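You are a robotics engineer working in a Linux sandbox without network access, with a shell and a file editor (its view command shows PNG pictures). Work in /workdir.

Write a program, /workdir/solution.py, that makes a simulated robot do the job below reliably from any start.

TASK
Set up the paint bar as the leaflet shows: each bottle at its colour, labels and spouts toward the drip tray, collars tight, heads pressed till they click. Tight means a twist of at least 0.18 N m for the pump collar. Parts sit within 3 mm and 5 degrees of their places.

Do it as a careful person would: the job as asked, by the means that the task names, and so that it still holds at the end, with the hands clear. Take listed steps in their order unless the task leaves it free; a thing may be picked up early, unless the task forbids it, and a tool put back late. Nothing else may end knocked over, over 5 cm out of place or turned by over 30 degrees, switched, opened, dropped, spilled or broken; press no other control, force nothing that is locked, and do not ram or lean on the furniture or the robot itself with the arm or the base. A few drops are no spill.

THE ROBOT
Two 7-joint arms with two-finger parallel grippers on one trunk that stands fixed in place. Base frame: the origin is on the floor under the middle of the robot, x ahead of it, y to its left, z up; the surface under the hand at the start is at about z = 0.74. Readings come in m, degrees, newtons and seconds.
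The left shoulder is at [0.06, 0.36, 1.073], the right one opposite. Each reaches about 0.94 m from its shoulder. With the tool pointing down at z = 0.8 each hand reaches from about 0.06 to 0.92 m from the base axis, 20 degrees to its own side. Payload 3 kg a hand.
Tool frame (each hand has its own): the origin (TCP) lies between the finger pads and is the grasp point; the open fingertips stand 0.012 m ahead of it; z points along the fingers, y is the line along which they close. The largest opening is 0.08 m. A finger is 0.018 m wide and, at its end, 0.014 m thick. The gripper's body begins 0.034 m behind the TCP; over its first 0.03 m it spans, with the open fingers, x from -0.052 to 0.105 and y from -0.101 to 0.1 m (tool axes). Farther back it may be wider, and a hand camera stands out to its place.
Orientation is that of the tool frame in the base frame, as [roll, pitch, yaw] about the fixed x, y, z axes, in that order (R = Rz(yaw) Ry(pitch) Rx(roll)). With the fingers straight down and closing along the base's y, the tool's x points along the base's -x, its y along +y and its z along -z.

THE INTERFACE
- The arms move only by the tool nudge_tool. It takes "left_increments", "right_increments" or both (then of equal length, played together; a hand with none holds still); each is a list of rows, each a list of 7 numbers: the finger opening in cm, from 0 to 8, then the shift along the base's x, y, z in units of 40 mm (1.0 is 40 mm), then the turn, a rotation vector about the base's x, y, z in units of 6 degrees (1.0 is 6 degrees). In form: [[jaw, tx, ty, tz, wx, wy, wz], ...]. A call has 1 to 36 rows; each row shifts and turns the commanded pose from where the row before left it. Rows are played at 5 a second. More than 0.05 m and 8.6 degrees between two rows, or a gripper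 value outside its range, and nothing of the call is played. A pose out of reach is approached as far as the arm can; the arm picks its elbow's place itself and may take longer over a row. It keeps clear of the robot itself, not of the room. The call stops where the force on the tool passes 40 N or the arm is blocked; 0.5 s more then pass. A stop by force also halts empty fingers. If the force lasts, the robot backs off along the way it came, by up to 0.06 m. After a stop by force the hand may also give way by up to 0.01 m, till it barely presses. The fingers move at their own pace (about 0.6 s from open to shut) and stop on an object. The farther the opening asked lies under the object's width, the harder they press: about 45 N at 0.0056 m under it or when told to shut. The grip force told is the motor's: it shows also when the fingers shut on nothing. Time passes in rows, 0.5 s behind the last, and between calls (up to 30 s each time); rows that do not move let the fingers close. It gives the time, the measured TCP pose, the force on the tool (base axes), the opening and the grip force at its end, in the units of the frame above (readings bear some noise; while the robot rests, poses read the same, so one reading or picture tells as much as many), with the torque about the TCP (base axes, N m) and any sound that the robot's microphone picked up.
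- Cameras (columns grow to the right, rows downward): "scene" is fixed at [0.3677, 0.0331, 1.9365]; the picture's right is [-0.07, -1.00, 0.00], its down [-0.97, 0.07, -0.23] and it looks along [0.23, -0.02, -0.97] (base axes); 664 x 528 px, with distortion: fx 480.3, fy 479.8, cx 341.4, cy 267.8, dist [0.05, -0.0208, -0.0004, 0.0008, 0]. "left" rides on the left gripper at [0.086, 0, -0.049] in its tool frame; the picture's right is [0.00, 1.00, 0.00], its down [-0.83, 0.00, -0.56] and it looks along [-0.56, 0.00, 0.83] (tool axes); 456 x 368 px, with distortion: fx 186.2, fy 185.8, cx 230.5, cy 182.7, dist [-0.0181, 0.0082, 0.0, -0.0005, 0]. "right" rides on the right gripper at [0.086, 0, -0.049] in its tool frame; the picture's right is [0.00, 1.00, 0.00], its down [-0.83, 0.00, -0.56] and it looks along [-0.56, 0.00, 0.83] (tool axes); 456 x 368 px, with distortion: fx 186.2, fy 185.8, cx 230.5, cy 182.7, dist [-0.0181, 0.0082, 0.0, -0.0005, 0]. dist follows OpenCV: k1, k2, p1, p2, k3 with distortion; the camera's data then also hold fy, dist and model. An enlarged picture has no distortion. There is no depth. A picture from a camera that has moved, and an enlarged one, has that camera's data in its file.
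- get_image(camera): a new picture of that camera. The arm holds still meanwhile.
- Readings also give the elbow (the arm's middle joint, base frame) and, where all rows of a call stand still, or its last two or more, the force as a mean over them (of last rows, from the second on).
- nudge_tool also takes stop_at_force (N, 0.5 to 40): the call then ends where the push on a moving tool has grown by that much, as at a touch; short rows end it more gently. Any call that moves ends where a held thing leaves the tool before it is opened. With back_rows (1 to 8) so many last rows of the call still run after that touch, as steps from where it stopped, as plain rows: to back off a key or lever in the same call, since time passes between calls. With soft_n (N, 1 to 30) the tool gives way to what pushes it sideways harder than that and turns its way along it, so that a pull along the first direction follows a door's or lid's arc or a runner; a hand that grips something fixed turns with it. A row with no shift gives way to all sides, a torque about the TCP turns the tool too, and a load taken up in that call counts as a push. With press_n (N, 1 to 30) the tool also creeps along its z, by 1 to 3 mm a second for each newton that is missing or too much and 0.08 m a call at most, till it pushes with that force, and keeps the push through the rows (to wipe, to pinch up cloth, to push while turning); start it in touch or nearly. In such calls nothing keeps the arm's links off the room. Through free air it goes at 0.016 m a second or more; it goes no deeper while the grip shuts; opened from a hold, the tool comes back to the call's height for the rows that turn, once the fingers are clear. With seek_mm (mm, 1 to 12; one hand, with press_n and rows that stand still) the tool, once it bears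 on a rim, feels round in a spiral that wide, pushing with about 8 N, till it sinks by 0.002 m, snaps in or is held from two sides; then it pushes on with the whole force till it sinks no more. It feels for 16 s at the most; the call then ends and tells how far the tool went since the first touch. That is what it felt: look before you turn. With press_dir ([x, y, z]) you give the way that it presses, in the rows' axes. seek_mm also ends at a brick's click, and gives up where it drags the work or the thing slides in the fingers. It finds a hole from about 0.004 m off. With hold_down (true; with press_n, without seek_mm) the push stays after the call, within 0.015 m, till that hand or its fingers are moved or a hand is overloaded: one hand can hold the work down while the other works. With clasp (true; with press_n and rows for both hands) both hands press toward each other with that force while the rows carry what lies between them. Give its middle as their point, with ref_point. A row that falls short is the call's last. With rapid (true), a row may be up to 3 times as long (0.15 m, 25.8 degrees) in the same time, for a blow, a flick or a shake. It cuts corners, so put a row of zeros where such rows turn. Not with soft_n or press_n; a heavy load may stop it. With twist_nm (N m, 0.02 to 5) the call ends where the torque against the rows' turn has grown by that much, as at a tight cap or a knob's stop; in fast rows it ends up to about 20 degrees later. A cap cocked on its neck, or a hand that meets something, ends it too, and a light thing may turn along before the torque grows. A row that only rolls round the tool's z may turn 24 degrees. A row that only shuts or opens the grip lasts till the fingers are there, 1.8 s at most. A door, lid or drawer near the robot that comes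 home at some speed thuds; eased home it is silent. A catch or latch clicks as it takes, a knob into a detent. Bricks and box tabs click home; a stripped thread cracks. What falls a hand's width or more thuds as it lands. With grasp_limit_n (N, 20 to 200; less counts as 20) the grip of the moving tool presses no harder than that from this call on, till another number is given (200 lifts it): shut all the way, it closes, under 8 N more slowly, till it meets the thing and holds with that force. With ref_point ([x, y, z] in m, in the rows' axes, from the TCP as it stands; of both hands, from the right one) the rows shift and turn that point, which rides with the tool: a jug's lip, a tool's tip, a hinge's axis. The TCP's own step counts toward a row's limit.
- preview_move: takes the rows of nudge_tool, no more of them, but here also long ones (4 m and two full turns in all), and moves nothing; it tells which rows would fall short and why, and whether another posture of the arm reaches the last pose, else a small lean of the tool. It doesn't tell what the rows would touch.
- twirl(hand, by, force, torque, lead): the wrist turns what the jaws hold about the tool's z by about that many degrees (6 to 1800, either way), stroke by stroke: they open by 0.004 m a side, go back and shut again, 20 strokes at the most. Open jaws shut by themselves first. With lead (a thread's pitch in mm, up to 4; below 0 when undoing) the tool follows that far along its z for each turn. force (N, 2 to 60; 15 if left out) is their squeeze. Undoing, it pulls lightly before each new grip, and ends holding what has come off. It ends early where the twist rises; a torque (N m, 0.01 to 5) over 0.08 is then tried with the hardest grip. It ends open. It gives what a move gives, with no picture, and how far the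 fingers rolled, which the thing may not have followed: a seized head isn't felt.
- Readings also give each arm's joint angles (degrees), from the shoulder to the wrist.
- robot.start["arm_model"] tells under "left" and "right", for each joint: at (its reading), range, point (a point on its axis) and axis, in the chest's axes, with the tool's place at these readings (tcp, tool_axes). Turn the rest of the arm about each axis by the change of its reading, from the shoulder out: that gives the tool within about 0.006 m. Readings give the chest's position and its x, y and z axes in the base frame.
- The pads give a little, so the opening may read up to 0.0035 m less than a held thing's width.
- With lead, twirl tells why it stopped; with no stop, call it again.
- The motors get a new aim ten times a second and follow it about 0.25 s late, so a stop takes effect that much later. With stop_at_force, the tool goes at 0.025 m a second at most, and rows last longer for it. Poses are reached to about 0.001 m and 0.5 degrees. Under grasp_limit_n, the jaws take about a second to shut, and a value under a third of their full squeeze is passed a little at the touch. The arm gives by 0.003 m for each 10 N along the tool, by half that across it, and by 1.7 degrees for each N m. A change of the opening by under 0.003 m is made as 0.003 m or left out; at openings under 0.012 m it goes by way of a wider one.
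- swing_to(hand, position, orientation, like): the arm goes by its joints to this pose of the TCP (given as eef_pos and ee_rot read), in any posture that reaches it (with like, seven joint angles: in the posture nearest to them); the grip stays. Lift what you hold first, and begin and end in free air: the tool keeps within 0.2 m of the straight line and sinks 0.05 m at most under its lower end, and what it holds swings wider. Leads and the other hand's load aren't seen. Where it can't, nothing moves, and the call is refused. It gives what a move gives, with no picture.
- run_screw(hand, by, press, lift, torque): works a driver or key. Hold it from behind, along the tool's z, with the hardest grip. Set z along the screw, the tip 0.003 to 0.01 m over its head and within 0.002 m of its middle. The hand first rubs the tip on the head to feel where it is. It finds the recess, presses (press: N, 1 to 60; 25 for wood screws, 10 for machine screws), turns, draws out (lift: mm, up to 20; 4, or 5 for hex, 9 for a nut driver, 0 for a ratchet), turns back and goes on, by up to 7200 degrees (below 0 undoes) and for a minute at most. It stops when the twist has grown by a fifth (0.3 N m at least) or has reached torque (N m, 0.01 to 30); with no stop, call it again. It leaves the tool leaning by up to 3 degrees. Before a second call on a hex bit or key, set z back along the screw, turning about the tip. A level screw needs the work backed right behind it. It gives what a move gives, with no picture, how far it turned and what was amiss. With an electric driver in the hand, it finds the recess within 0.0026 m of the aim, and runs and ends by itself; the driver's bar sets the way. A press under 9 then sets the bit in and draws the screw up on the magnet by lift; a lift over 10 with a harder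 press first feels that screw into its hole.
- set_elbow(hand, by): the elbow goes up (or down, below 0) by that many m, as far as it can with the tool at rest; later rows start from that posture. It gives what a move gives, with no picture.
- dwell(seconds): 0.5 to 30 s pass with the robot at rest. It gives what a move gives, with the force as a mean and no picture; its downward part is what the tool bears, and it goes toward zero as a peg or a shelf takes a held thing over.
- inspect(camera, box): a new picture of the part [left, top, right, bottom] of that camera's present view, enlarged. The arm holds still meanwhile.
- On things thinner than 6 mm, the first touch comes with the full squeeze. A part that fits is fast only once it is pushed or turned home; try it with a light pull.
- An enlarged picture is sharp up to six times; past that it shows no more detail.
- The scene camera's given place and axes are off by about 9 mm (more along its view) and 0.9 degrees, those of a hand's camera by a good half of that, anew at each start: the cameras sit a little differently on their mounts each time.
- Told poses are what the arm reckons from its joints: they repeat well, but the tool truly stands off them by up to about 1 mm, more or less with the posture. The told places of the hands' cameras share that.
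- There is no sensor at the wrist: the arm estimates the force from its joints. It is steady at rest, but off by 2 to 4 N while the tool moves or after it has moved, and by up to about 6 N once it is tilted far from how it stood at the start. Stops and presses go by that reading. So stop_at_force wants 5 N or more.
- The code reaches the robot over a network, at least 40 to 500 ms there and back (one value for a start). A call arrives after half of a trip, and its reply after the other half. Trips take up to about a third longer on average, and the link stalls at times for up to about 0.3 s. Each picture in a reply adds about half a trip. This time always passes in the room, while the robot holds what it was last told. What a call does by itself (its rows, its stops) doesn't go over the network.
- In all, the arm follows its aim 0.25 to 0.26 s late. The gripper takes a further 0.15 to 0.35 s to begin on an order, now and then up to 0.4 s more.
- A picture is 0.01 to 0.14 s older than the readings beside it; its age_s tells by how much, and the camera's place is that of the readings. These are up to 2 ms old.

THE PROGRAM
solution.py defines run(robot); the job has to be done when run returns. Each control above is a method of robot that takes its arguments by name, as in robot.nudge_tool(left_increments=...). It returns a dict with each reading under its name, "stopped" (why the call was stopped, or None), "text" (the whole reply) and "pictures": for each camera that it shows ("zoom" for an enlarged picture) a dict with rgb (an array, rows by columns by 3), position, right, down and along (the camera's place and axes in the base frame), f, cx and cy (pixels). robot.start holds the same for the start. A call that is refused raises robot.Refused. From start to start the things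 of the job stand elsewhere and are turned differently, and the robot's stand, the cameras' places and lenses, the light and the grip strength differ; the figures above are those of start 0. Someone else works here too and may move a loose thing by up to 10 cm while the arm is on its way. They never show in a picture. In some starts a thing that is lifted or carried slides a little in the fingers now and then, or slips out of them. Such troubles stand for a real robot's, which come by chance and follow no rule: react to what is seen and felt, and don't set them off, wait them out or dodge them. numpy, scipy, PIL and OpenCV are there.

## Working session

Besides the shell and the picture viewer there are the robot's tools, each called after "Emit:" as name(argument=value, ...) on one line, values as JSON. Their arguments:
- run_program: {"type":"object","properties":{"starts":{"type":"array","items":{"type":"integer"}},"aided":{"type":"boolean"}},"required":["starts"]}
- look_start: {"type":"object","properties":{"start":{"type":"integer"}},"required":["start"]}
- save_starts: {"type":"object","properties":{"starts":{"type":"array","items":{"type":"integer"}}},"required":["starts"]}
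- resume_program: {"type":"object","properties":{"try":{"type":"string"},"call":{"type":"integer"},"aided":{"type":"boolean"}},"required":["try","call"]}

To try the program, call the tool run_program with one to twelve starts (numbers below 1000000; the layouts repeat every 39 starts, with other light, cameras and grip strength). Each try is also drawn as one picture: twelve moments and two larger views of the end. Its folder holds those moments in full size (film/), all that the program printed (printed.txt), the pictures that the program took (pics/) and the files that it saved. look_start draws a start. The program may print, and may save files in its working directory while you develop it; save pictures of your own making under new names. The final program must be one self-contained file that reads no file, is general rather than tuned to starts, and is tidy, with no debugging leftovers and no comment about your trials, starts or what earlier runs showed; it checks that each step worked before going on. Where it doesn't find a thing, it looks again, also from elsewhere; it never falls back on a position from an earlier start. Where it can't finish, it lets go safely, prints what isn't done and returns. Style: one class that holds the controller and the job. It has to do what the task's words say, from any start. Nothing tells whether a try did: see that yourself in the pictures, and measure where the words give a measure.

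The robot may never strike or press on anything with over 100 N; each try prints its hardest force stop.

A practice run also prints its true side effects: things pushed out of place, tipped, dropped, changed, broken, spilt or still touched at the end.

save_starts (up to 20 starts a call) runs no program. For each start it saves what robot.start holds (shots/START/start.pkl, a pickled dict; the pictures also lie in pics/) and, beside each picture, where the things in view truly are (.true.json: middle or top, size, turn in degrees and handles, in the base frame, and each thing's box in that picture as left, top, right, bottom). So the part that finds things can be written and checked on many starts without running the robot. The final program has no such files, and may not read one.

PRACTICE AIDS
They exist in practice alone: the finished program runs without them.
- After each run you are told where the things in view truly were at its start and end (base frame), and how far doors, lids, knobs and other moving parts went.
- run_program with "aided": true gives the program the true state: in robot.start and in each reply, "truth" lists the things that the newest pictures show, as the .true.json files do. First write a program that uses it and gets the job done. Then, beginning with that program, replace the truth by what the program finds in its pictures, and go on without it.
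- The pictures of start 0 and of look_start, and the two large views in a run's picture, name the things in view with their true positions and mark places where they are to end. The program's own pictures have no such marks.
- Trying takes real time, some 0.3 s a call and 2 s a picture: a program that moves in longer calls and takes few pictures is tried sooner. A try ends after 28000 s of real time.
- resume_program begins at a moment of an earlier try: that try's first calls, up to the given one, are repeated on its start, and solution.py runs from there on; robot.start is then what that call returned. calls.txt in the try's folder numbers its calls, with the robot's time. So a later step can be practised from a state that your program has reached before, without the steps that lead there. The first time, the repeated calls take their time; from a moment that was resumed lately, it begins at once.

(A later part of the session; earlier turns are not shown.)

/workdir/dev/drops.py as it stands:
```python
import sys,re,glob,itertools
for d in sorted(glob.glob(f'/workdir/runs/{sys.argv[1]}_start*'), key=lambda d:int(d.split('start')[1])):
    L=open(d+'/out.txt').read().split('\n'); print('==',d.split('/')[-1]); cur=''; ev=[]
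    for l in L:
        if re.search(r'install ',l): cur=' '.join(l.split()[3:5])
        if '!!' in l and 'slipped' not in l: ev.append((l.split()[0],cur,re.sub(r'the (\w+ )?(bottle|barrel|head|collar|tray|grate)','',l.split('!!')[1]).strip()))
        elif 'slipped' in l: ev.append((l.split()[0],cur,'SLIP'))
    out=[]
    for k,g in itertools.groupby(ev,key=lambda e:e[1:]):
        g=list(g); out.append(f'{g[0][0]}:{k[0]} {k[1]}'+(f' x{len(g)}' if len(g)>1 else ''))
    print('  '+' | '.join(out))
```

```bash
cd /workdir; python3 dev/drops.py 032; cat dev/lg.sh; cat dev/at.py | head -40
```

```text
== 032_start4
  172:grate4 SLIP | 270:yellow bottle5 SLIP | 448:barrel11 SLIP | 579:barrel12 SLIP | 708:collar8 SLIP | 1156:head14 SLIP | 1220:head14 the arm falls short of its goal | 1410:head16 SLIP | 1498:head16 undone []
== 032_start6
  123:tray3 SLIP | 333:green bottle7 SLIP | 451:green bottle7 doesn't sit right | 518:barrel11 SLIP | 586:barrel11 must first be laid down where there is more room | 765:barrel12 can't be found x14 | 1661:collar8 SLIP | 2011:head14 SLIP | 2150:head16 undone ['barrel12', 'collar9', 'head15']
== 032_start8
  202:yellow bottle5 SLIP | 423:barrel11 SLIP | 565:barrel12 SLIP | 943:collar10 SLIP | 1160:head14 SLIP | 1295:head15 SLIP | 1465:head16 undone []
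== 032_start13
  57:tray3 the stand has moved | 232:yellow bottle5 SLIP | 330:blue bottle6 SLIP | 507:barrel12 SLIP x2 | 722:barrel13 SLIP | 817:collar8 SLIP | 1238:head14 SLIP | 1314:head14 can't be found | 1536:head16 SLIP | 1622:head16 undone []
== 032_start17
  124:tray3 SLIP | 282:blue bottle6 SLIP x3 | 608:barrel11 SLIP | 737:barrel13 SLIP | 815:barrel13 can't be found | 874:barrel13 must first be laid down where there is more room | 935:barrel13 there is no way to take x11 | 1177:collar9 SLIP | 1363:head14 isn't where it was | 1425:head14 SLIP x2 | 1667:head15 undone ['barrel13', 'collar10', 'head16']
== 032_start44
  126:tray3 SLIP | 255:yellow bottle5 SLIP | 319:yellow bottle5 can't be found x13 | 1158:barrel12 SLIP x2 | 1417:collar9 SLIP | 1622:collar10 SLIP | 1830:head15 SLIP | 1880:head15 there is no way to take x6 | 2023:head15 SLIP | 2137:head15 undone ['yellow bottle5', 'barrel11', 'collar8', 'head14']
#!/bin/bash
# lg.sh RUN from to  (call numbers)
awk -v a=$2 -v b=$3 '$1>=a && $1<=b' /workdir/runs/$1/out.txt | sed 's/stopped in row/STOP/; s/(\(right\|left\) hand): the force on.*//; s/step \[[^]]*\]//' | tr -s ' ' | cut -c1-150
# at.py run:call ... -> montage of the last fit picture before that call
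import sys,re,cv2,numpy as np
ims=[]
for a in sys.argv[1:]:
    run,call=a.split(':'); L=[l for l in open(f'/workdir/runs/{run}/out.txt') if 'fit#' in l and int(l.split()[0])<=int(call)]
    c=L[-1].split()[0]; L=[l for l in L if l.split()[0]==c]; l=max(L,key=lambda l:float(re.search(r'q ([\d.]+)',l).group(1)))
    n=int(re.search(r'fit#(\d+)',l).group(1)); print(a,re.sub(r'step \[[^]]*\]','',' '.join(l.split())))
    im=cv2.imread(f'/workdir/runs/{run}/fit{n:03d}.jpg'); im=cv2.resize(np.hstack([im]*3)[:,:912],None,fx=.7,fy=.7,interpolation=cv2.INTER_AREA)
    cv2.putText(im,a,(4,16),0,.5,(0,0,0),2); ims.append(im)
ims+=[ims[0]*0]*(len(ims)%2)
cv2.imwrite('/tmp/m.png',np.vstack([np.hstack(ims[i:i+2]) for i in range(0,len(ims),2)]))
```

```bash
cd /workdir; dev/lg.sh 032_start6 325 520 | grep -v "joints" | awk '{ if ($0 ~ /fit#/) { match($0,/q [0-9.]+/); q=substr($0,RSTART+2,RLENGTH-2); if (q+0>0.55) print } else print }' | cut -c1-140 | head -120
```

```text
325 648 . left 5 [765.8 199.4 869. ] F [-1.1, 0.3, -0.9] T [-0.12, 0.02, -0.04] w 0.05 
326 649 . left 2 [766.2 199.4 869.1] F [-1.2, 0.2, -1.5] T [-0.1, 0.09, -0.14] w 0.05 
327 650 . left 2 [766.1 199.6 869.1] F [-1.2, -0.2, -1.1] T [-0.13, 0.05, -0.17] w 0.05 
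328 652 . left 7 [766.5 200. 843.6] F [-1.0, 0.5, -0.5] T [-0.23, -0.03, 0.07] w 0.05 
329 653 . left 2 [766.4 199.9 843.7] F [-0.6, 0.7, -0.9] T [-0.25, 0.1, 0.09] w 0.05 
331 657 put green bottle7 left 0
331 657 DROP green bottle row 15
333 664 !! the green bottle has slipped out of the fingers
335 667 install green bottle7
335 667 hunt green bottle7
335 667 survey
359 709 fit#193 stand n8 q 0.77/0.74 at [499.3 0.3 740. ] -150.0 err [-0.8 0.3 0. ] dyaw -0.0 tilt 0.2/0
359 709 fit#194 stand n8 q 0.77/0.74 at [499.4 0.3 740. ] -150.0 err [-0.6 0.3 0. ] dyaw 0.0 tilt 0.2/0
359 709 fit#195 stand n8 q 0.77/0.75 at [499.3 0.3 740. ] -150.0 err [-0.8 0.3 0. ] dyaw 0.0 tilt 0.2/0
359 709 fit#196 board n8 q 0.79/0.78 at [ 724. -209.4 740. ] -83.0 err [ 1. 1.6 -0. ] dyaw 0.0 tilt 0.0/0
359 709 fit#197 board n8 q 0.78/0.78 at [ 724. -209.3 740. ] -83.0 err [ 1. 1.7 -0. ] dyaw 0.0 tilt 0.0/0
359 709 fit#198 board n8 q 0.79/0.78 at [ 724. -209.4 740. ] -83.0 err [ 1. 1.6 -0. ] dyaw 0.0 tilt 0.0/0
359 709 fit#199 leaflet n8 q 0.88/0.80 at [945.8 401.8 740.1] -93.9 err [2.8 0.8 0.1] dyaw 0.1 tilt 0.0/0
359 709 fit#200 leaflet n8 q 0.88/0.80 at [945.8 401.8 740.1] -93.9 err [2.8 0.8 0.1] dyaw 0.1 tilt 0.0/0
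359 709 fit#201 leaflet n8 q 0.88/0.80 at [945.7 401.8 740.1] -93.9 err [2.8 0.7 0.1] dyaw 0.1 tilt 0.0/0
359 709 fit#202 stand n8 q 0.78/0.74 at [499.5 0.3 740. ] -150.0 err [-0.6 0.3 0. ] dyaw 0.0 tilt 0.2/0
359 709 fit#203 stand n8 q 0.78/0.74 at [499.5 0.3 740. ] -150.0 err [-0.6 0.3 0. ] dyaw 0.0 tilt 0.2/0
359 709 fit#204 stand n8 q 0.78/0.75 at [499.5 0.3 740. ] -150.0 err [-0.6 0.3 0. ] dyaw 0.0 tilt 0.2/0
359 709 fit#205 board n8 q 0.79/0.78 at [ 724. -209.4 740. ] -83.0 err [ 1. 1.6 -0. ] dyaw 0.0 tilt 0.0/0
359 709 fit#206 board n8 q 0.78/0.78 at [ 724. -209.3 740. ] -83.0 err [ 1. 1.7 -0. ] dyaw 0.0 tilt 0.0/0
359 709 fit#207 board n8 q 0.79/0.78 at [ 724. -209.4 740. ] -83.0 err [ 1. 1.6 -0. ] dyaw 0.0 tilt 0.0/0
359 709 fit#208 leaflet n8 q 0.88/0.80 at [945.8 401.8 740.1] -93.9 err [2.8 0.8 0.1] dyaw 0.1 tilt 0.0/0
359 709 fit#209 leaflet n8 q 0.88/0.80 at [945.8 401.8 740.1] -93.9 err [2.8 0.8 0.1] dyaw 0.1 tilt 0.0/0
359 709 fit#210 leaflet n8 q 0.88/0.80 at [945.7 401.8 740.1] -93.9 err [2.8 0.8 0.1] dyaw 0.1 tilt 0.0/0
384 797 fit#225 bottle n3 q 0.56/0.43 at [398.1 -15.5 765.8] 123.0 err [ -1.1 -77.4 -8.6] dyaw -44.0 tilt 88.3/104
384 797 fit#226 bottle n3 q 0.61/0.48 at [397.7 -14.4 761.8] 122.1 err [ -1.8 -75.8 -12.7] dyaw -44.9 tilt 88.5/104
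397 841 fit#232 bottle n3 q 0.80/0.73 at [517.5 -28.1 751.9] 30.6 err [ 0.4 1. -0.1] dyaw 0.6 tilt 0.2/0
401 862 fit#235 stand n2 q 0.86/0.76 at [500. 1. 740.1] -150.0 err [-0.1 1. 0.1] dyaw 0.0 tilt 0.2/0
401 862 fit#236 stand n2 q 0.85/0.76 at [499.9 1. 740. ] -150.0 err [-0.1 1. 0. ] dyaw 0.0 tilt 0.2/0
401 862 fit#237 stand n2 q 0.85/0.76 at [499.9 1. 740. ] -150.0 err [-0.2 1. 0. ] dyaw 0.0 tilt 0.2/0
407 875 fit#238 bottle n3 q 0.77/0.74 at [517.4 -28. 751.6] 29.4 err [ 0.5 1.1 -0.4] dyaw -0.6 tilt 0.2/0
407 875 fit#239 bottle n3 q 0.76/0.75 at [517.4 -28. 751.6] -60.6 err [ 0.5 1.2 -0.4] dyaw -0.6 tilt 0.2/0
407 875 find_label left green bottle7
425 917 -> False
425 917 take green bottle7 plan(left cost 0.9 at [ 0. 0. 104.] head -30 lean 0 yaw 0)
427 919 fit#242 bottle n1 q 0.89/0.78 at [517.3 -28.1 751.6] 29.3 err [ 0.3 1.1 -0.4] dyaw -0.7 tilt 0.2/0
427 919 fit#243 bottle n4 q 0.80/0.76 at [517.6 -28.1 751.5] 29.3 err [ 0.5 1.1 -0.5] dyaw -0.7 tilt 0.3/0
428 921 . left 5 [517.1 -27.7 881. ] F [0.1, 0.3, -0.7] T [-0.06, 0.12, -0.11] w 0.0497 
429 922 . left 2 [517. -27.7 881.2] F [-0.1, 0.7, -0.9] T [-0.1, -0.02, -0.15] w 0.0497 
430 923 . left 2 [517.4 -27.5 881.1] F [0.0, 1.2, -0.5] T [-0.2, -0.04, -0.11] w 0.0497 
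431 925 . left 7 [517.4 -27.5 855.2] F [0.7, 1.0, 0.7] T [-0.12, 0.18, 0.11] w 0.0497 
433 930 . left 4 [517.4 -27.3 861.5] F [-0.2, 0.2, -2.7] T [-0.13, 0.18, -0.17] w 0.0259 
434 931 . left 2 [517.7 -27.6 861.8] F [-0.9, 0.4, -3.4] T [-0.1, 0.02, -0.13] w 0.0259 
435 933 put green bottle7 left 0
437 941 fit#244 bottle n1 q 0.83/0.78 at [452.9 -67.7 801.6] -149.7 err [ 0.3 0.5 -0.4] dyaw -0.7 tilt 0.5/0
437 941 hold moved [-0.1 -0.4 0.1 -0.1 0.1 0.3]
438 941 fit#245 stand n1 q 0.90/0.84 at [500.5 0.7 740.2] -150.0 err [0.4 0.7 0.2] dyaw -0.0 tilt 0.1/0
438 941 fit#246 stand n3 q 0.83/0.73 at [500.2 0.9 740.1] -150.1 err [0.1 0.9 0.1] dyaw -0.1 tilt 0.2/0
439 943 . left 3 [452.8 -65.2 889.3] F [0.2, 0.2, -1.1] T [-0.28, 0.1, 0.26] w 0.0259 
440 944 . left 2 [452.8 -65.2 889.7] F [-0.2, 0.3, -1.9] T [-0.27, 0.08, 0.24] w 0.0259 
441 948 . left 12 [452.5 -65.1 859.3] F [-1.3, -0.2, -2.3] T [-0.11, 0.02, 0.07] w 0.0259 
442 949 . left 9 [453.1 -65.8 855.3] F [0.0, 0.4, -2.1] T [-0.06, 0.06, 0.0] w 0.0259 STOP 6 
444 953 check_seat left green bottle7
451 963 fit#247 bottle n3 q 0.75/0.68 at [454.1 -66.2 751.9] -150.8 err [ 0.9 -0. -0.1] dyaw -1.8 tilt 0.2/0
451 963 fit#248 bottle n3 q 0.75/0.68 at [454.1 -66.1 751.9] -150.8 err [ 1. -0. -0.1] dyaw -1.8 tilt 0.2/0
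451 963 fit#249 bottle n3 q 0.76/0.69 at [454.2 -66.1 751.9] -150.8 err [ 1. -0. -0.1] dyaw -1.8 tilt 0.2/0
451 963 find_label left green bottle7
451 963 -> True
451 963 !! the green bottle doesn't sit right
451 963 install green bottle7
457 977 fit#250 bottle n3 q 0.78/0.74 at [453.9 -66.2 752. ] 30.3 err [ 0.8 -0.1 -0. ] dyaw -0.7 tilt 0.2/0
457 977 fit#251 bottle n3 q 0.79/0.74 at [453.9 -66.2 752. ] 30.3 err [ 0.8 -0. -0. ] dyaw -0.7 tilt 0.2/0
457 977 fit#252 bottle n3 q 0.79/0.74 at [453.9 -66.2 752. ] 30.3 err [ 0.8 -0. -0. ] dyaw -0.7 tilt 0.2/0
457 977 find_label left green bottle7
463 991 -> True
463 991 take green bottle7 plan(left cost 0.9 at [ 0. 0. 104.] head 150 lean 0 yaw 0)
465 997 fit#253 bottle n1 q 0.92/0.82 at [454.1 -66. 752. ] 30.2 err [ 1. -0.1 0. ] dyaw -0.8 tilt 0.1/0
465 997 fit#254 bottle n4 q 0.82/0.78 at [453.9 -66.2 751.8] 30.2 err [ 0.8 -0.1 -0.2] dyaw -0.8 tilt 0.2/0
466 999 . left 5 [453. -65.7 880.8] F [-0.6, 1.0, -0.3] T [-0.28, 0.04, 0.14] w 0.05 
467 1000 . left 2 [453.6 -66.4 880.6] F [0.2, 0.9, -0.7] T [-0.3, 0.12, 0.05] w 0.05 
468 1001 . left 2 [453.7 -65.9 881.2] F [-0.6, 0.6, -0.7] T [-0.31, 0.01, 0.08] w 0.05 
469 1003 . left 7 [454.1 -65.2 855.8] F [0.8, -0.6, -0.7] T [-0.03, 0.2, 0.14] w 0.05 
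470 1004 . left 2 [453.3 -66. 856. ] F [0.7, 0.0, -0.9] T [0.0, 0.36, 0.02] w 0.05 
471 1005 . left 2 [453.3 -65.9 855.9] F [0.7, 0.0, -0.7] T [0.0, 0.37, 0.03] w 0.05 
472 1006 . left 2 [454. -66.8 855.8] F [0.0, 0.3, -1.0] T [-0.07, 0.31, -0.03] w 0.05 
474 1010 put green bottle7 left 0
476 1018 fit#255 bottle n1 q 0.83/0.67 at [455.1 -64.3 801.8] -150.6 err [ 0.6 0.6 -0.2] dyaw 0.4 tilt 0.6/0
476 1018 hold moved [ 1.2 0.7 0.2 0.1 -0.6 -0. ]
477 1018 fit#256 stand n1 q 0.74/0.62 at [500.4 1.1 740.1] -150.1 err [0.4 1.1 0.1] dyaw -0.1 tilt 0.1/0
477 1018 fit#257 stand n4 q 0.81/0.71 at [500.2 0.9 740.1] -150.1 err [0.2 0.9 0.1] dyaw -0.1 tilt 0.2/0
478 1020 . left 3 [452.6 -65.8 890.2] F [0.1, 0.6, -3.2] T [-0.18, 0.07, 0.28] w 0.0259 
479 1021 . left 2 [453.2 -64.8 889.6] F [0.1, 0.6, -3.1] T [-0.19, -0.01, 0.25] w 0.0259 
480 1022 . left 2 [453.2 -64.9 889.6] F [0.0, 0.5, -3.1] T [-0.18, -0.01, 0.25] w 0.0259 
481 1026 . left 12 [452.4 -66.9 858.5] F [-0.9, 1.9, -2.7] T [-0.02, 0.15, 0.21] w 0.0259 
482 1027 . left 9 [453.1 -66.1 856. ] F [-1.1, 1.0, -2.5] T [-0.38, 0.11, 0.09] w 0.0259 STOP 6 
484 1031 check_seat left green bottle7
491 1044 fit#258 bottle n3 q 0.80/0.73 at [454.3 -65.9 752. ] -149.8 err [ 0.8 1. -0. ] dyaw 0.2 tilt 0.5/0
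491 1044 fit#259 bottle n3 q 0.79/0.72 at [454.3 -65.9 752. ] -149.8 err [ 0.8 1. -0. ] dyaw 0.2 tilt 0.5/0
491 1044 fit#260 bottle n3 q 0.79/0.72 at [454.3 -65.9 752. ] -149.8 err [ 0.8 1. -0. ] dyaw 0.2 tilt 0.5/0
491 1044 find_label left green bottle7
491 1044 -> True
491 1044 install barrel11
494 1052 . swing_to []
500 1063 fit#261 bottle n2 q 0.62/0.47 at [581.1 7.7 752.8] -152.2 err [0.2 0.8 0.8] dyaw -2.2 tilt 0.1/0
500 1063 fit#262 bottle n2 q 0.60/0.43 at [581.1 7.7 752.8] -152.2 err [0.2 0.8 0.8] dyaw -2.2 tilt 0.1/0
500 1063 fit#263 bottle n2 q 0.63/0.58 at [580.5 7.8 751.6] -151.0 err [-0.4 0.9 -0.4] dyaw -1.0 tilt 0.1/0
504 1072 fit#264 barrel n2 q 0.71/0.66 at [ 806.9 -129.2 836.2] -83.0 err [0.7 0.8 0.7] tilt 0.6/0
504 1072 fit#265 barrel n2 q 0.77/0.71 at [ 806.9 -129.2 836. ] -83.0 err [0.8 1.1 0.5] tilt 0.8/0
504 1072 fit#266 barrel n2 q 0.73/0.67 at [ 806.9 -129.2 836.2] -83.0 err [0.7 0.8 0.7] tilt 0.6/0
504 1072 take barrel11 plan(right cost 1.1 at [ 0. 0. 18.9] head 60 lean 12 yaw 90)
507 1080 fit#267 barrel n1 q 0.91/0.69 at [ 806.6 -129.5 836. ] -83.0 err [0.5 0.8 0.5] tilt 0.7/0
507 1080 fit#268 barrel n3 q 0.79/0.70 at [ 806.9 -129.7 835.7] -83.0 err [0.9 0.3 0.2] tilt 0.2/0
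508 1082 . right 5 [ 806.9 -130.8 893.8] F [-0.8, 0.1, -1.4] T [-0.16, 0.12, 0.14] w 0.0362 
509 1083 . right 2 [ 806.9 -130.8 893.7] F [-0.8, 0.0, -1.4] T [-0.15, 0.12, 0.14] w 0.0362 
510 1084 . right 2 [ 806.4 -129.9 893.9] F [-0.6, -0.5, -1.3] T [-0.02, 0.17, 0.06] w 0.0362 
511 1086 . right 9 [ 807.5 -130. 854.5] F [-1.5, -0.3, -1.3] T [-0.12, 0.0, 0.1] w 0.0362 
512 1088 . right 2 [ 807.4 -129.9 854.5] F [-0.8, -1.4, -2.3] T [-0.07, -0.09, 0.1] w 0.0362 
513 1089 . right 2 [ 806.8 -129.1 854.7] F [-0.5, -1.2, -1.7] T [0.03, 0.05, 0.02] w 0.0362 
514 1090 . right 2 [ 806.6 -130.5 854.4] F [0.0, -2.1, -0.7] T [0.07, 0.0, -0.07] w 0.0362 
516 1096 put barrel11 right 90
516 1096 DROP barrel row 10
517 1100 . right 17 [580.7 6.7 986.6] F [-0.8, -0.7, -0.7] T [-0.13, 0.03, -0.01] w 0.0273 ['heard: thud']
518 1102 !! the barrel has slipped out of the fingers
520 1105 install barrel11
520 1105 hunt barrel11
```

```bash
cd /workdir; dev/lg.sh 032_start44 250 400 | grep -v "joints" | awk '{ if ($0 ~ /fit#/) { match($0,/q [0-9.]+/); q=substr($0,RSTART+2,RLENGTH-2); if (q+0>0.45) print } else print }' | cut -c1-140 | head -70; cat dev/st.py; cat dev/cases.py
```

```text
250 504 . left 7 [597.3 349. 843.7] F [-0.4, -1.0, -0.5] T [0.03, 0.03, 0.04] w 0.0499 
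251 505 . left 2 [598.3 349.2 843.8] F [-0.1, -1.1, -0.2] T [0.05, 0.06, 0.05] w 0.0499 
253 508 put yellow bottle5 left 0
253 508 DROP yellow bottle row 11
254 513 . left 18 [506.3 183.9 998. ] F [0.7, 0.1, -0.9] T [-0.12, 0.18, -0.06] w 0.04 ['heard: thud']
255 515 !! the yellow bottle has slipped out of the fingers
257 518 install yellow bottle5
257 518 hunt yellow bottle5
257 518 survey
270 539 . swing_to []
282 558 fit#165 stand n8 q 0.86/0.83 at [539.2 81.1 740. ] -16.1 err [-0.8 0.1 0. ] dyaw -0.1 tilt 0.1/0
282 558 fit#166 stand n8 q 0.86/0.84 at [539.2 81.1 740. ] -16.2 err [-0.8 0.1 0. ] dyaw -0.2 tilt 0.1/0
282 558 fit#167 stand n8 q 0.86/0.85 at [539.1 80.9 740. ] -16.1 err [-0.9 -0.1 0. ] dyaw -0.1 tilt 0.1/0
282 558 fit#168 board n8 q 0.80/0.78 at [ 752.6 -273.1 739.8] -81.7 err [ 0.6 0.9 -0.2] dyaw 0.3 tilt 0.0/0
282 558 fit#169 board n8 q 0.80/0.78 at [ 752.6 -273.1 739.8] -81.7 err [ 0.6 0.9 -0.2] dyaw 0.3 tilt 0.0/0
282 558 fit#170 board n8 q 0.80/0.78 at [ 752.6 -273.1 739.8] -81.7 err [ 0.6 0.9 -0.2] dyaw 0.3 tilt 0.0/0
282 558 fit#171 leaflet n8 q 0.92/0.85 at [966.5 330.5 740.1] -90.0 err [2.5 0.4 0.1] dyaw 0.0 tilt 0.0/0
282 558 fit#172 leaflet n8 q 0.92/0.85 at [966.5 330.5 740.1] -90.0 err [2.5 0.4 0.1] dyaw 0.0 tilt 0.0/0
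282 558 fit#173 leaflet n8 q 0.92/0.85 at [966.5 330.5 740.1] -90.0 err [2.5 0.4 0.1] dyaw 0.0 tilt 0.0/0
282 558 fit#174 bottle n8 q 0.89/0.88 at [457.6 396.3 740. ] 81.8 err [-0.5 0.4 0. ] dyaw -1.2 tilt 0.0/0
282 558 fit#175 bottle n8 q 0.88/0.87 at [457.5 396.3 740. ] 81.8 err [-0.5 0.3 0. ] dyaw -1.2 tilt 0.0/0
282 558 fit#176 bottle n8 q 0.88/0.87 at [457.6 396.3 740. ] 81.8 err [-0.5 0.4 0. ] dyaw -1.2 tilt 0.0/0
282 558 fit#177 bottle n8 q 0.74/0.70 at [594.8 194.2 740. ] 0.0 err [-1.2 0.2 -0. ] dyaw 1.0 tilt 0.0/0
282 558 fit#178 bottle n8 q 0.74/0.70 at [594.9 194.2 740. ] 0.1 err [-1.1 0.2 -0. ] dyaw 1.1 tilt 0.0/0
282 558 fit#179 bottle n8 q 0.74/0.70 at [594.9 194.2 740. ] 0.1 err [-1.1 0.2 -0. ] dyaw 1.1 tilt 0.0/0
282 558 fit#180 stand n8 q 0.86/0.85 at [539.1 81. 740. ] -16.1 err [-0.9 0. 0. ] dyaw -0.1 tilt 0.2/0
282 558 fit#181 stand n8 q 0.86/0.85 at [539.1 81. 740. ] -16.1 err [-0.9 0. 0. ] dyaw -0.1 tilt 0.2/0
282 558 fit#182 stand n8 q 0.87/0.85 at [539.2 81.1 740. ] -16.1 err [-0.8 0.2 0. ] dyaw -0.1 tilt 0.2/0
282 558 fit#183 board n8 q 0.80/0.78 at [ 752.6 -273.1 739.8] -81.7 err [ 0.6 0.9 -0.2] dyaw 0.3 tilt 0.0/0
282 558 fit#184 board n8 q 0.81/0.78 at [ 752.6 -273.1 739.8] -81.7 err [ 0.6 0.9 -0.2] dyaw 0.3 tilt 0.0/0
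282 558 fit#185 board n8 q 0.80/0.78 at [ 752.6 -273.1 739.8] -81.7 err [ 0.6 0.9 -0.2] dyaw 0.3 tilt 0.0/0
282 558 fit#186 leaflet n8 q 0.92/0.85 at [966.4 330.5 740.1] -90.0 err [2.5 0.4 0.1] dyaw 0.0 tilt 0.0/0
282 558 fit#187 leaflet n8 q 0.92/0.85 at [966.4 330.5 740.1] -90.0 err [2.5 0.4 0.1] dyaw 0.0 tilt 0.0/0
282 558 fit#188 leaflet n8 q 0.92/0.85 at [966.5 330.5 740.1] -90.0 err [2.6 0.4 0.1] dyaw 0.0 tilt 0.0/0
282 558 fit#189 bottle n8 q 0.89/0.87 at [457.6 396.3 740. ] 81.9 err [-0.5 0.4 0. ] dyaw -1.1 tilt 0.0/0
282 558 fit#190 bottle n8 q 0.89/0.87 at [457.6 396.3 740. ] 81.9 err [-0.5 0.4 0. ] dyaw -1.1 tilt 0.0/0
282 558 fit#191 bottle n8 q 0.89/0.87 at [457.6 396.3 740. ] 81.9 err [-0.5 0.4 0. ] dyaw -1.1 tilt 0.0/0
282 558 fit#192 bottle n8 q 0.75/0.71 at [594.9 194.3 740. ] 1.4 err [-1.1 0.2 -0. ] dyaw 2.4 tilt 0.0/0
282 558 fit#193 bottle n8 q 0.75/0.71 at [594.9 194.3 740. ] 2.9 err [-1.1 0.3 0. ] dyaw 3.9 tilt 0.0/0
282 558 fit#194 bottle n8 q 0.75/0.72 at [595. 194.3 740. ] 3.1 err [-1. 0.3 0. ] dyaw 4.1 tilt 0.0/0
294 592 fit#202 bottle n3 q 0.47/0.32 at [531.1 191.6 813.1] -16.1 err [-26.2 -49. 17.2] dyaw -9.1 tilt 96.0/54
301 613 fit#206 bottle n3 q 0.56/0.46 at [419.4 90.9 763.5] 73.5 err [ -68.9 -112. -26.2] dyaw -9.5 tilt 89.7/54
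319 669 !! the yellow bottle can't be found
321 678 install yellow bottle5
321 678 hunt yellow bottle5
321 678 survey
342 714 fit#219 stand n8 q 0.86/0.86 at [539.3 81. 740. ] -16.2 err [-0.7 0. -0. ] dyaw -0.2 tilt 0.2/0
342 714 fit#220 stand n8 q 0.86/0.86 at [539.3 81. 740. ] -16.2 err [-0.7 0. -0. ] dyaw -0.2 tilt 0.2/0
342 714 fit#221 stand n8 q 0.86/0.86 at [539.3 80.8 740. ] -16.2 err [-0.7 -0.1 0. ] dyaw -0.2 tilt 0.2/0
342 714 fit#222 board n8 q 0.80/0.79 at [ 752.5 -273.3 739.8] -81.7 err [ 0.5 0.7 -0.2] dyaw 0.3 tilt 0.0/0
342 714 fit#223 board n8 q 0.81/0.79 at [ 752.5 -273.3 739.8] -81.7 err [ 0.5 0.7 -0.2] dyaw 0.3 tilt 0.0/0
342 714 fit#224 board n8 q 0.80/0.79 at [ 752.5 -273.3 739.8] -81.7 err [ 0.5 0.7 -0.2] dyaw 0.3 tilt 0.0/0
342 714 fit#225 leaflet n8 q 0.93/0.86 at [967.3 330.7 740.1] -90.0 err [3.4 0.6 0.1] dyaw 0.0 tilt 0.1/0
342 714 fit#226 leaflet n8 q 0.93/0.86 at [967.3 330.7 740.1] -90.0 err [3.4 0.6 0.1] dyaw 0.0 tilt 0.1/0
342 714 fit#227 leaflet n8 q 0.93/0.86 at [967.3 330.7 740.1] -90.0 err [3.4 0.6 0.1] dyaw 0.0 tilt 0.1/0
342 714 fit#228 bottle n8 q 0.91/0.89 at [458.2 396.3 740. ] 81.7 err [0.2 0.3 0. ] dyaw -1.3 tilt 0.0/0
342 714 fit#229 bottle n8 q 0.91/0.89 at [458.2 396.3 740. ] 81.7 err [0.2 0.3 0. ] dyaw -1.3 tilt 0.0/0
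342 714 fit#230 bottle n8 q 0.91/0.90 at [458.2 396.3 740. ] 81.7 err [0.2 0.3 0. ] dyaw -1.3 tilt 0.0/0
342 714 fit#231 bottle n8 q 0.76/0.72 at [595.3 194.4 740. ] 1.3 err [-0.7 0.4 -0. ] dyaw 2.3 tilt 0.0/0
342 714 fit#232 bottle n8 q 0.75/0.72 at [595.3 194.4 740. ] 1.4 err [-0.7 0.4 -0. ] dyaw 2.4 tilt 0.0/0
342 714 fit#233 bottle n8 q 0.75/0.72 at [595.3 194.4 740. ] 1.3 err [-0.7 0.4 -0. ] dyaw 2.3 tilt 0.0/0
342 714 fit#234 stand n8 q 0.86/0.86 at [539.4 81. 740. ] -16.2 err [-0.6 0.1 0. ] dyaw -0.2 tilt 0.2/0
342 714 fit#235 stand n8 q 0.86/0.86 at [539.4 81. 740. ] -16.2 err [-0.6 0.1 0. ] dyaw -0.2 tilt 0.2/0
342 714 fit#236 stand n8 q 0.86/0.86 at [539.3 80.9 740. ] -16.2 err [-0.7 -0. -0. ] dyaw -0.2 tilt 0.2/0
342 714 fit#237 board n8 q 0.80/0.79 at [ 752.5 -273.3 739.8] -81.7 err [ 0.5 0.7 -0.2] dyaw 0.3 tilt 0.0/0
342 714 fit#238 board n8 q 0.81/0.79 at [ 752.5 -273.3 739.8] -81.7 err [ 0.5 0.7 -0.2] dyaw 0.3 tilt 0.0/0
342 714 fit#239 board n8 q 0.80/0.79 at [ 752.5 -273.3 739.8] -81.7 err [ 0.5 0.7 -0.2] dyaw 0.3 tilt 0.0/0
342 714 fit#240 leaflet n8 q 0.93/0.86 at [967.3 330.7 740.1] -90.0 err [3.4 0.6 0.1] dyaw 0.0 tilt 0.1/0
342 714 fit#241 leaflet n8 q 0.93/0.86 at [967.3 330.7 740.1] -90.0 err [3.4 0.6 0.1] dyaw 0.0 tilt 0.1/0
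342 714 fit#242 leaflet n8 q 0.93/0.87 at [967.3 330.7 740.1] -90.0 err [3.4 0.6 0.1] dyaw 0.0 tilt 0.1/0
exec(open('/workdir/dev/rl.py').read())
def state(run,call):
    A,S=pickle.load(open(f'/workdir/runs/{run}/all.pkl','rb')); k=max(c for c in S if c<=call)
    st=pickle.load(open('/workdir/shots/0/start.pkl','rb')); job=PaintBar(SimpleNamespace(start=st)); vars(job).update(pickle.loads(S[k]))
    for t in job.things: t.misses=[]
    job.reading={**st,**[a for a in A if a['call']<=call][-1]}
    return job,sorted(S)
exec(open('/workdir/dev/st.py').read()); import time
def case(run,call,n,k):
    job,S=state(run,call); F,_,_=load(run); th=job.things[k]; th.base=None; th.pose=F[n]['result']; th.fell=True; th.lost=False; return job,th
def show(p): return p and f'{p.hand} cost {p.cost:.1f} at {p.grip.pose[:3,3]} w {p.grip.width:.0f} least {p.grip.least}'
CASES=[('029_start6',492,264,11),('029_start17',611,329,13),('029_start2',1384,599,15),('029_start44',1342,517,14),('029_start44',1480,614,15),('029_start2',1039,468,10),('028_start10',715,None,10)]
if __name__=='__main__':
  for c in CASES[:-1]:
    job,th=case(*c); t=time.time(); p=job.plan(th,th.seat); a,b=job.plan_pass(th,th.seat); print(c,'direct',show(p),'|',show(a),'|',show(b),'%.1fs'%(time.time()-t))
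def why(job,th):
    P=job.where(th); ob=job.obstacles(th); B=inverse(job.board.pose)@P
    print(th.name,'at',P[:3,3],'in board',B[:3,3],'z axis',B[:3,2].round(2).tolist(),'y axis',B[:3,1].round(2).tolist(),'board yaw %.0f'%yaw_of(job.board.pose))
    rows=[]
    for g in make_pinches(th.kind,P)+make_grabs(th.kind,P):
        t=P@g.pose; r=np.min([room_for(shift(z=z)@t,g.opening,ob) for z in (0,30)],axis=0)
        h=job.nearest_hand(th); rows.append((r[0],r[1],job.posture(h,t)[0],job.posture(h,t)[2],heading_of(t),180-tilt_of(t),g.width,*g.pose[:3,3]))
    R=np.array(rows); print(len(R),'body ok',(R[:,0]>4).sum(),'fingers ok',(R[:,1]>.5).sum(),'both',((R[:,0]>4)&(R[:,1]>.5)).sum())
    S=R[(R[:,0]>4)&(R[:,1]>.5)]; print(S[np.argsort(S[:,2])][:6])
```

```bash
cd /workdir; cat dev/rl.py; python3 dev/at.py 032_start6:370 032_start6:384 032_start44:294 032_start44:301 032_start17:935 032_start44:1880; dev/lg.sh 032_start6 360 397 | cut -c1-140 | head -30
```

```text
import pickle, sys, numpy as np, cv2
from types import SimpleNamespace
exec(open('/workdir/dev/p1_vision.py').read()); exec(open('/workdir/dev/p2_job.py').read())
np.set_printoptions(suppress=True, precision=1, linewidth=200)
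OFF = dict(stand=(0,0,21),tray=(0,0,8),grate=(0,0,12.5),bottle=(0,0,56),barrel=(0,0,-22.5),collar=(0,0,8.5),head=(0,-25,14),board=(0,0,48),leaflet=(0,0,133))
def load(run):
    fits, shots = pickle.load(open(f'/workdir/runs/{run}/fits.pkl', 'rb'))
    cache = {}
    def shot(c):
        if c not in cache:
            d = shots[c]; cache[c] = SimpleNamespace(**{**d, 'image': cv2.imdecode(d['jpg'], 1).astype(np.float32), 'free': cv2.imdecode(d['free'], 0).astype(np.float32) / 255}, call=c)
        return cache[c]
    for f in fits: f['V'] = lambda f=f: [(shot(c), cam, [(p, SOLIDS[n]) for p, n in bl]) for c, cam, bl in f['views']]
    return {f['n']: f for f in fits}, shot, shots
def err(f, pose):
    c = carry(pose, OFF[f['kind']]); ts = [t for t in f['truth'] if f['kind'] != 'stand' or t['name'].endswith('stand')]
    if not ts: return np.full(3, np.nan)
    t = min(ts, key=lambda t: np.linalg.norm(np.array(t['centre']) * 1000 - c)); return c - np.array(t['centre']) * 1000
def overlay(kind, p, view, k=1):
    shot, cam, bl = view
    im = np.clip(shot.image, 0, 255).astype(np.uint8)[..., ::-1].copy(); im[shot.free < .5] //= 2
    im = cv2.resize(im, None, fx=k, fy=k, interpolation=cv2.INTER_CUBIC)
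    e = edge_samples(kind, p, shot, cam, bl)
    if len(e.pixels):
        g, ok = nearest_edges(shot, e, 2)
        for u, kk in zip(e.pixels, ok & (abs(g) < np.maximum(1.2, .4 * e.scale))): cv2.circle(im, tuple((((u + .5) * k - .5) * 8).round().astype(int).tolist()), 8, (0, 255, 0) if kk else (0, 0, 255), -1, cv2.LINE_AA, 3)
    return im
def sheet(ims, cols, path='/tmp/m.png'):
    ims = list(ims) + [np.zeros_like(ims[0])] * (-len(ims) % cols)
    cv2.imwrite(path, np.vstack([np.hstack(ims[i:i + cols]) for i in range(0, len(ims), cols)]))
def groups(kind, pose, views, w=6):
    """median residual (mm) per run of samples with the same z and radius"""
    out = {}
    for shot, cam, bl in views:
        e = edge_samples(kind, pose, shot, cam, bl)
        if not len(e.pixels): continue
        pts, _ = outline(kind, carry(inverse(pose), cam[:3, 3])); px = project(shot, carry(inverse(cam) @ pose, pts))
        g, ok = nearest_edges(shot, e, w); centre = px.mean(0)
        for u, n, gg, o, sc in zip(e.pixels, e.normals, g, ok, e.scale):
            p = pts[np.abs(px - u).sum(1).argmin()]
            if o: out.setdefault(round(p[2]), []).append(gg / sc * np.sign(n @ (u - centre)))
    return out
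def surveys(pattern):
    """groups of consecutive whole pictures"""
    import glob
    for d in sorted(glob.glob(f'/workdir/runs/{pattern}')):
        run = d.split('/')[-1]; F, shot, shots = load(run); group = []
        for c in sorted(shots) + [None]:
            if c is not None and shots[c]['f'] < 200 and abs(shots[c]['tool'][2, 3] - 1110) < 12: group.append(c)
            else:
                for i in range(0, len(group) - 3, 8): yield run, [shot(k) for k in group[i:i + 8]]
                group = []
032_start6:370 365 726 fit#214 bottle n3 q 0.53/0.48 at [430.7 6.3 780.3] 170.4  err [ -6.4 -29.7 -0. ] dyaw 3.4 tilt 94.4/104
032_start6:384 384 797 fit#226 bottle n3 q 0.61/0.48 at [397.7 -14.4 761.8] 122.1  err [ -1.8 -75.8 -12.7] dyaw -44.9 tilt 88.5/104
032_start44:294 294 592 fit#202 bottle n3 q 0.47/0.32 at [531.1 191.6 813.1] -16.1  err [-26.2 -49. 17.2] dyaw -9.1 tilt 96.0/54
032_start44:301 301 613 fit#206 bottle n3 q 0.56/0.46 at [419.4 90.9 763.5] 73.5  err [ -68.9 -112. -26.2] dyaw -9.5 tilt 89.7/54
032_start17:935 935 2233 fit#520 barrel n3 q 0.91/0.78 at [ 748.3 -176.9 757.5] -132.4  err [-0.2 1. -1.1] tilt 83.4/83
032_start44:1880 1880 4333 fit#1179 head n3 q 0.96/0.92 at [ 775.5 -304.2 774.7] 110.8  err [ 1. -1.1 -0.5] dyaw -0.2 tilt 172.3/173
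365 726 fit#211 bottle n3 q 0.49/0.43 at [447.3 105.9 765.2] -1.7 err [ -1.4 -41.1 -11.9] dyaw 11.3 tilt 91.1/104
365 726 fit#212 bottle n3 q 0.46/0.37 at [467. 31.4 740.1] 29.9 err [ 20.5 -59. 20.1] dyaw 42.9 tilt 0.8/104
365 726 fit#213 bottle n3 q 0.41/0.38 at [436.1 2.9 785.9] 172.4 err [ -3.7 -32.5 9.7] dyaw 5.4 tilt 90.2/104
365 726 fit#214 bottle n3 q 0.53/0.48 at [430.7 6.3 780.3] 170.4 err [ -6.4 -29.7 -0. ] dyaw 3.4 tilt 94.4/104
371 750 fit#215 bottle n3 q 0.31/0.24 at [463.3 140. 764.3] 0.8 err [ 17. -7. -13.3] dyaw 13.8 tilt 91.6/104
371 750 fit#216 bottle n3 q 0.30/0.27 at [442.3 68.5 739.9] -127.3 err [ -3.3 -22.4 19.9] dyaw -24.3 tilt 1.4/104
371 750 fit#217 bottle n3 q 0.45/0.44 at [439.4 32.3 771.2] 167.8 err [ 4. -3.9 -5.1] dyaw 0.8 tilt 90.3/104
371 750 fit#218 bottle n3 q 0.50/0.48 at [428.3 33.2 767.8] 162.1 err [ -1.8 -4.5 -10.9] dyaw -4.9 tilt 92.8/104
378 768 fit#219 bottle n3 q 0.38/0.36 at [437.9 10.4 760.9] -4.7 err [-83.6 -16.4 -45.4] dyaw -34.7 tilt 88.3/0
378 768 fit#220 bottle n3 q 0.17/0.17 at [462.6 -26.2 783.7] 114.0 err [-54.2 3.8 31.6] dyaw -6.0 tilt 1.1/0
378 768 fit#221 bottle n3 q 0.55/0.50 at [466.5 -79.6 770.1] -144.9 err [-83.7 -5.6 -38.9] dyaw 5.1 tilt 91.0/0
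378 768 fit#222 bottle n3 q 0.51/0.47 at [465.5 -81.4 767.4] -145.7 err [-82.8 -6.1 -43.9] dyaw 4.3 tilt 93.4/0
384 797 fit#223 bottle n3 q 0.26/0.23 at [414.4 82.8 765.5] -0.8 err [-33.3 -64.2 -11.5] dyaw 12.2 tilt 91.0/104
384 797 fit#224 bottle n3 q 0.31/0.25 at [438.2 60.9 739.8] 152.3 err [ -8.8 -30.5 19.8] dyaw -14.7 tilt 0.4/104
384 797 fit#225 bottle n3 q 0.56/0.43 at [398.1 -15.5 765.8] 123.0 err [ -1.1 -77.4 -8.6] dyaw -44.0 tilt 88.3/104
384 797 fit#226 bottle n3 q 0.61/0.48 at [397.7 -14.4 761.8] 122.1 err [ -1.8 -75.8 -12.7] dyaw -44.9 tilt 88.5/104
390 825 fit#227 bottle n3 q 0.18/0.14 at [422.1 136.4 763. ] -1.6 err [-26.5 -10.5 -14.3] dyaw 11.4 tilt 91.4/104
390 825 fit#228 bottle n3 q 0.35/0.34 at [439.9 67.5 739.2] -109.4 err [ -7.4 -23.2 19.2] dyaw -6.4 tilt 0.4/104
390 825 fit#229 bottle n3 q 0.46/0.44 at [438.4 27.5 773.4] 166.6 err [ 1.8 -8.5 -5. ] dyaw -0.4 tilt 92.5/104
390 825 fit#230 bottle n3 q 0.49/0.47 at [435.8 33.9 761.1] 166.4 err [ 1.9 -2.7 -15.2] dyaw -0.6 tilt 90.3/104
397 841 fit#231 bottle n3 q 0.45/0.41 at [508.7 28.5 765.5] 0.0 err [ -8.2 1.5 -44.6] dyaw -30.0 tilt 92.2/0
397 841 fit#232 bottle n3 q 0.80/0.73 at [517.5 -28.1 751.9] 30.6 err [ 0.4 1. -0.1] dyaw 0.6 tilt 0.2/0
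397 841 fit#233 bottle n3 q 0.45/0.37 at [560.4 -67.2 780.3] -141.8 err [ 9.2 6.2 -27.3] dyaw 8.2 tilt 89.6/0
397 841 fit#234 bottle n3 q 0.32/0.24 at [554.1 -79.3 780.6] -143.5 err [ 3.8 -5.3 -27.4] dyaw 6.5 tilt 89.9/0
```

View /tmp/m.png

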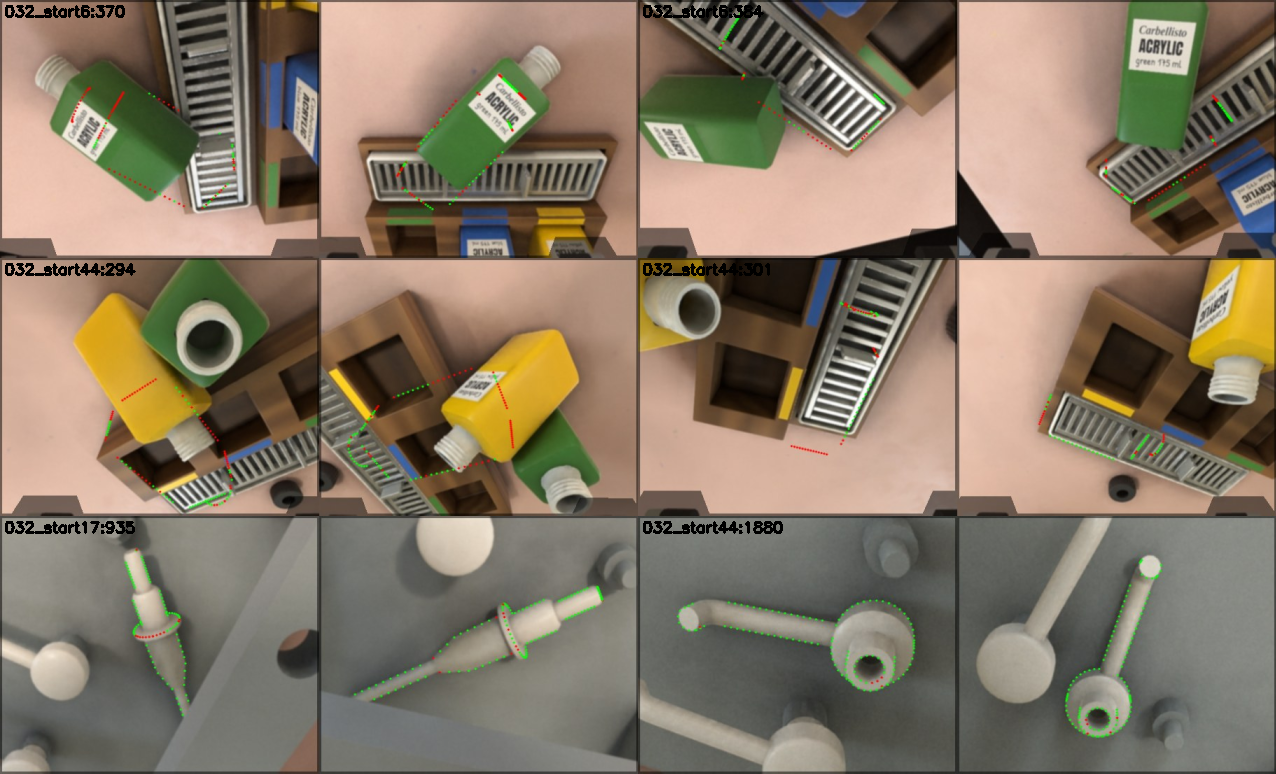

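```bash
cd /workdir; cat > dev/lq.sh <<'E'
#!/bin/bash
# lq.sh RUN from to [minq]: log without survey fits, weak fits and small moves
dev/lg.sh $1 $2 $3 | grep -v "joints\| n8 \|swing_to" | awk -v m=${4:-0.6} '{ if ($0 ~ /fit#/) { match($0,/q [0-9.]+/); q=substr($0,RSTART+2,RLENGTH-2); if (q+0>m && $1!=last) {print; last=$1} } else if ($3!="." || $0 ~ /STOP|heard|SHORT/) print }' | cut -c1-145
E
chmod +x dev/lq.sh; dev/lq.sh 032_start17 725 940; echo; dev/lq.sh 032_start44 1825 1885;  dev/lq.sh 032_start4 1150 1225
```

```text
726 1708 fit#428 barrel n1 q 0.90/0.75 at [ 802.8 -274.9 835.6] -85.4 err [-0.1 1.1 0.1] tilt 0.2/0
735 1728 put barrel13 right 240
735 1728 DROP barrel row 6
737 1734 !! the barrel has slipped out of the fingers
739 1738 install barrel13
739 1738 hunt barrel13
739 1738 survey
789 1860 fit#454 barrel n3 q 0.76/0.71 at [ 731.3 -171.7 757.4] -165.8 err [ 0.7 -0.3 -2.1] tilt 81.1/83
815 1925 !! the barrel can't be found
817 1934 install barrel13
817 1934 hunt barrel13
817 1934 survey
852 2018 fit#485 barrel n3 q 0.94/0.87 at [ 730.9 -170. 757.9] -165.7 err [ 0.4 1.3 -0.8] tilt 83.2/83
856 2030 fit#486 bottle n2 q 0.90/0.86 at [503.2 199.1 751.5] 77.0 err [-1. 1.1 -0.5] dyaw -0.0 tilt 0.1/0
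862 2046 fit#489 barrel n3 q 0.93/0.89 at [ 730.9 -170.1 757.4] -165.6 err [ 0.5 1.2 -1.3] tilt 83.1/83
862 2046 plan_pass barrel13 
862 2046 -> plan(right cost 26.0 at [ 7.8 5.9 23.7] head 122 lean 67 yaw 0) | None
862 2046 take barrel13 plan(right cost 26.0 at [ 7.8 5.9 23.7] head 122 lean 67 yaw 0)
866 2062 fit#491 barrel n1 q 0.84/0.63 at [ 731.4 -170.3 757.6] -165.1 err [ 1.1 1.1 -1.1] tilt 83.2/83
874 2082 !! the barrel must first be laid down where there is more room
874 2082 set_down right barrel13
879 2099 install barrel13
879 2099 hunt barrel13
879 2099 survey
923 2204 fit#516 barrel n3 q 0.89/0.67 at [ 748.2 -176.9 758.3] -132.2 err [-0.2 1.1 -0.4] tilt 83.2/83
928 2216 fit#517 bottle n2 q 0.88/0.82 at [503.4 199.2 750.8] 77.1 err [-0.7 1.3 -1.2] dyaw 0.1 tilt 0.1/0
935 2233 fit#520 barrel n3 q 0.91/0.78 at [ 748.3 -176.9 757.5] -132.4 err [-0.2 1. -1.1] tilt 83.4/83
935 2233 plan_pass barrel13 
935 2233 -> None | None
935 2233 !! there is no way to take the barrel
935 2233 install barrel13
939 2248 fit#522 bottle n2 q 0.83/0.79 at [503.5 199.3 751.3] 77.3 err [-0.7 1.3 -0.7] dyaw 0.3 tilt 0.1/0

1830 4212 . right 7 [ 764.3 -273.3 820. ] F [3.3, -1.8, -0.5] T [-0.04, 0.26, -0.18] w 0.0 STOP 7 (right hand): the held thing left the tool; the
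1830 4212 !! the head has slipped out of the fingers
1832 4216 install head15
1832 4216 hunt head15
1832 4216 survey
1866 4296 fit#1169 head n3 q 0.89/0.86 at [ 779.9 -301.9 734.7] -69.2 err [ 2.2 -0.3 -12.1] dyaw 179.8 tilt 6.4/173
1873 4317 fit#1176 barrel n3 q 0.92/0.83 at [550.6 112.8 864.1] -16.4 err [ 0.7 -0.2 0.6] tilt 0.2/0
1880 4333 fit#1179 head n3 q 0.96/0.92 at [ 775.5 -304.2 774.7] 110.8 err [ 1. -1.1 -0.5] dyaw -0.2 tilt 172.3/173
1880 4333 plan_pass head15 
1880 4333 -> None | None
1880 4333 !! there is no way to take the head
1880 4333 install head15
1154 2301 put head14 right 0
1154 2301 DROP head row 6
1155 2304 . right 13 [ 663.3 -125.7 945.9] F [0.0, 0.0, 0.1] T [0.1, -0.02, -0.08] w 0.0398 ['heard: thud']
1156 2306 !! the head has slipped out of the fingers
1158 2310 install head14
1158 2310 hunt head14
1158 2310 survey
1198 2388 fit#489 head n3 q 0.96/0.90 at [ 723.2 -265.8 760.2] -97.4 err [-0.9 -0.4 -0.4] dyaw -0.4 tilt 1.4/1
1205 2412 fit#497 barrel n3 q 0.85/0.78 at [424.3 119.8 864. ] 94.5 err [ 0.4 -1.4 0.5] tilt 0.6/0
1211 2428 fit#499 head n3 q 0.98/0.93 at [ 723.3 -265.6 759.5] -97.3 err [-0.8 -0.4 -1.1] dyaw -0.3 tilt 1.3/1
1211 2428 take head14 plan(right cost 1.0 at [ 0. 0. 23.9] head 90 lean 12 yaw 0)
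1213 2453 fit#507 head n1 q 0.99/0.75 at [ 723.7 -266.1 759.4] -97.3 err [-0.4 -1. -1.1] dyaw -0.3 tilt 1.2/1
1220 2463 !! the arm falls short of its goal
1222 2467 install head14
1222 2467 hunt head14
1222 2467 survey
```

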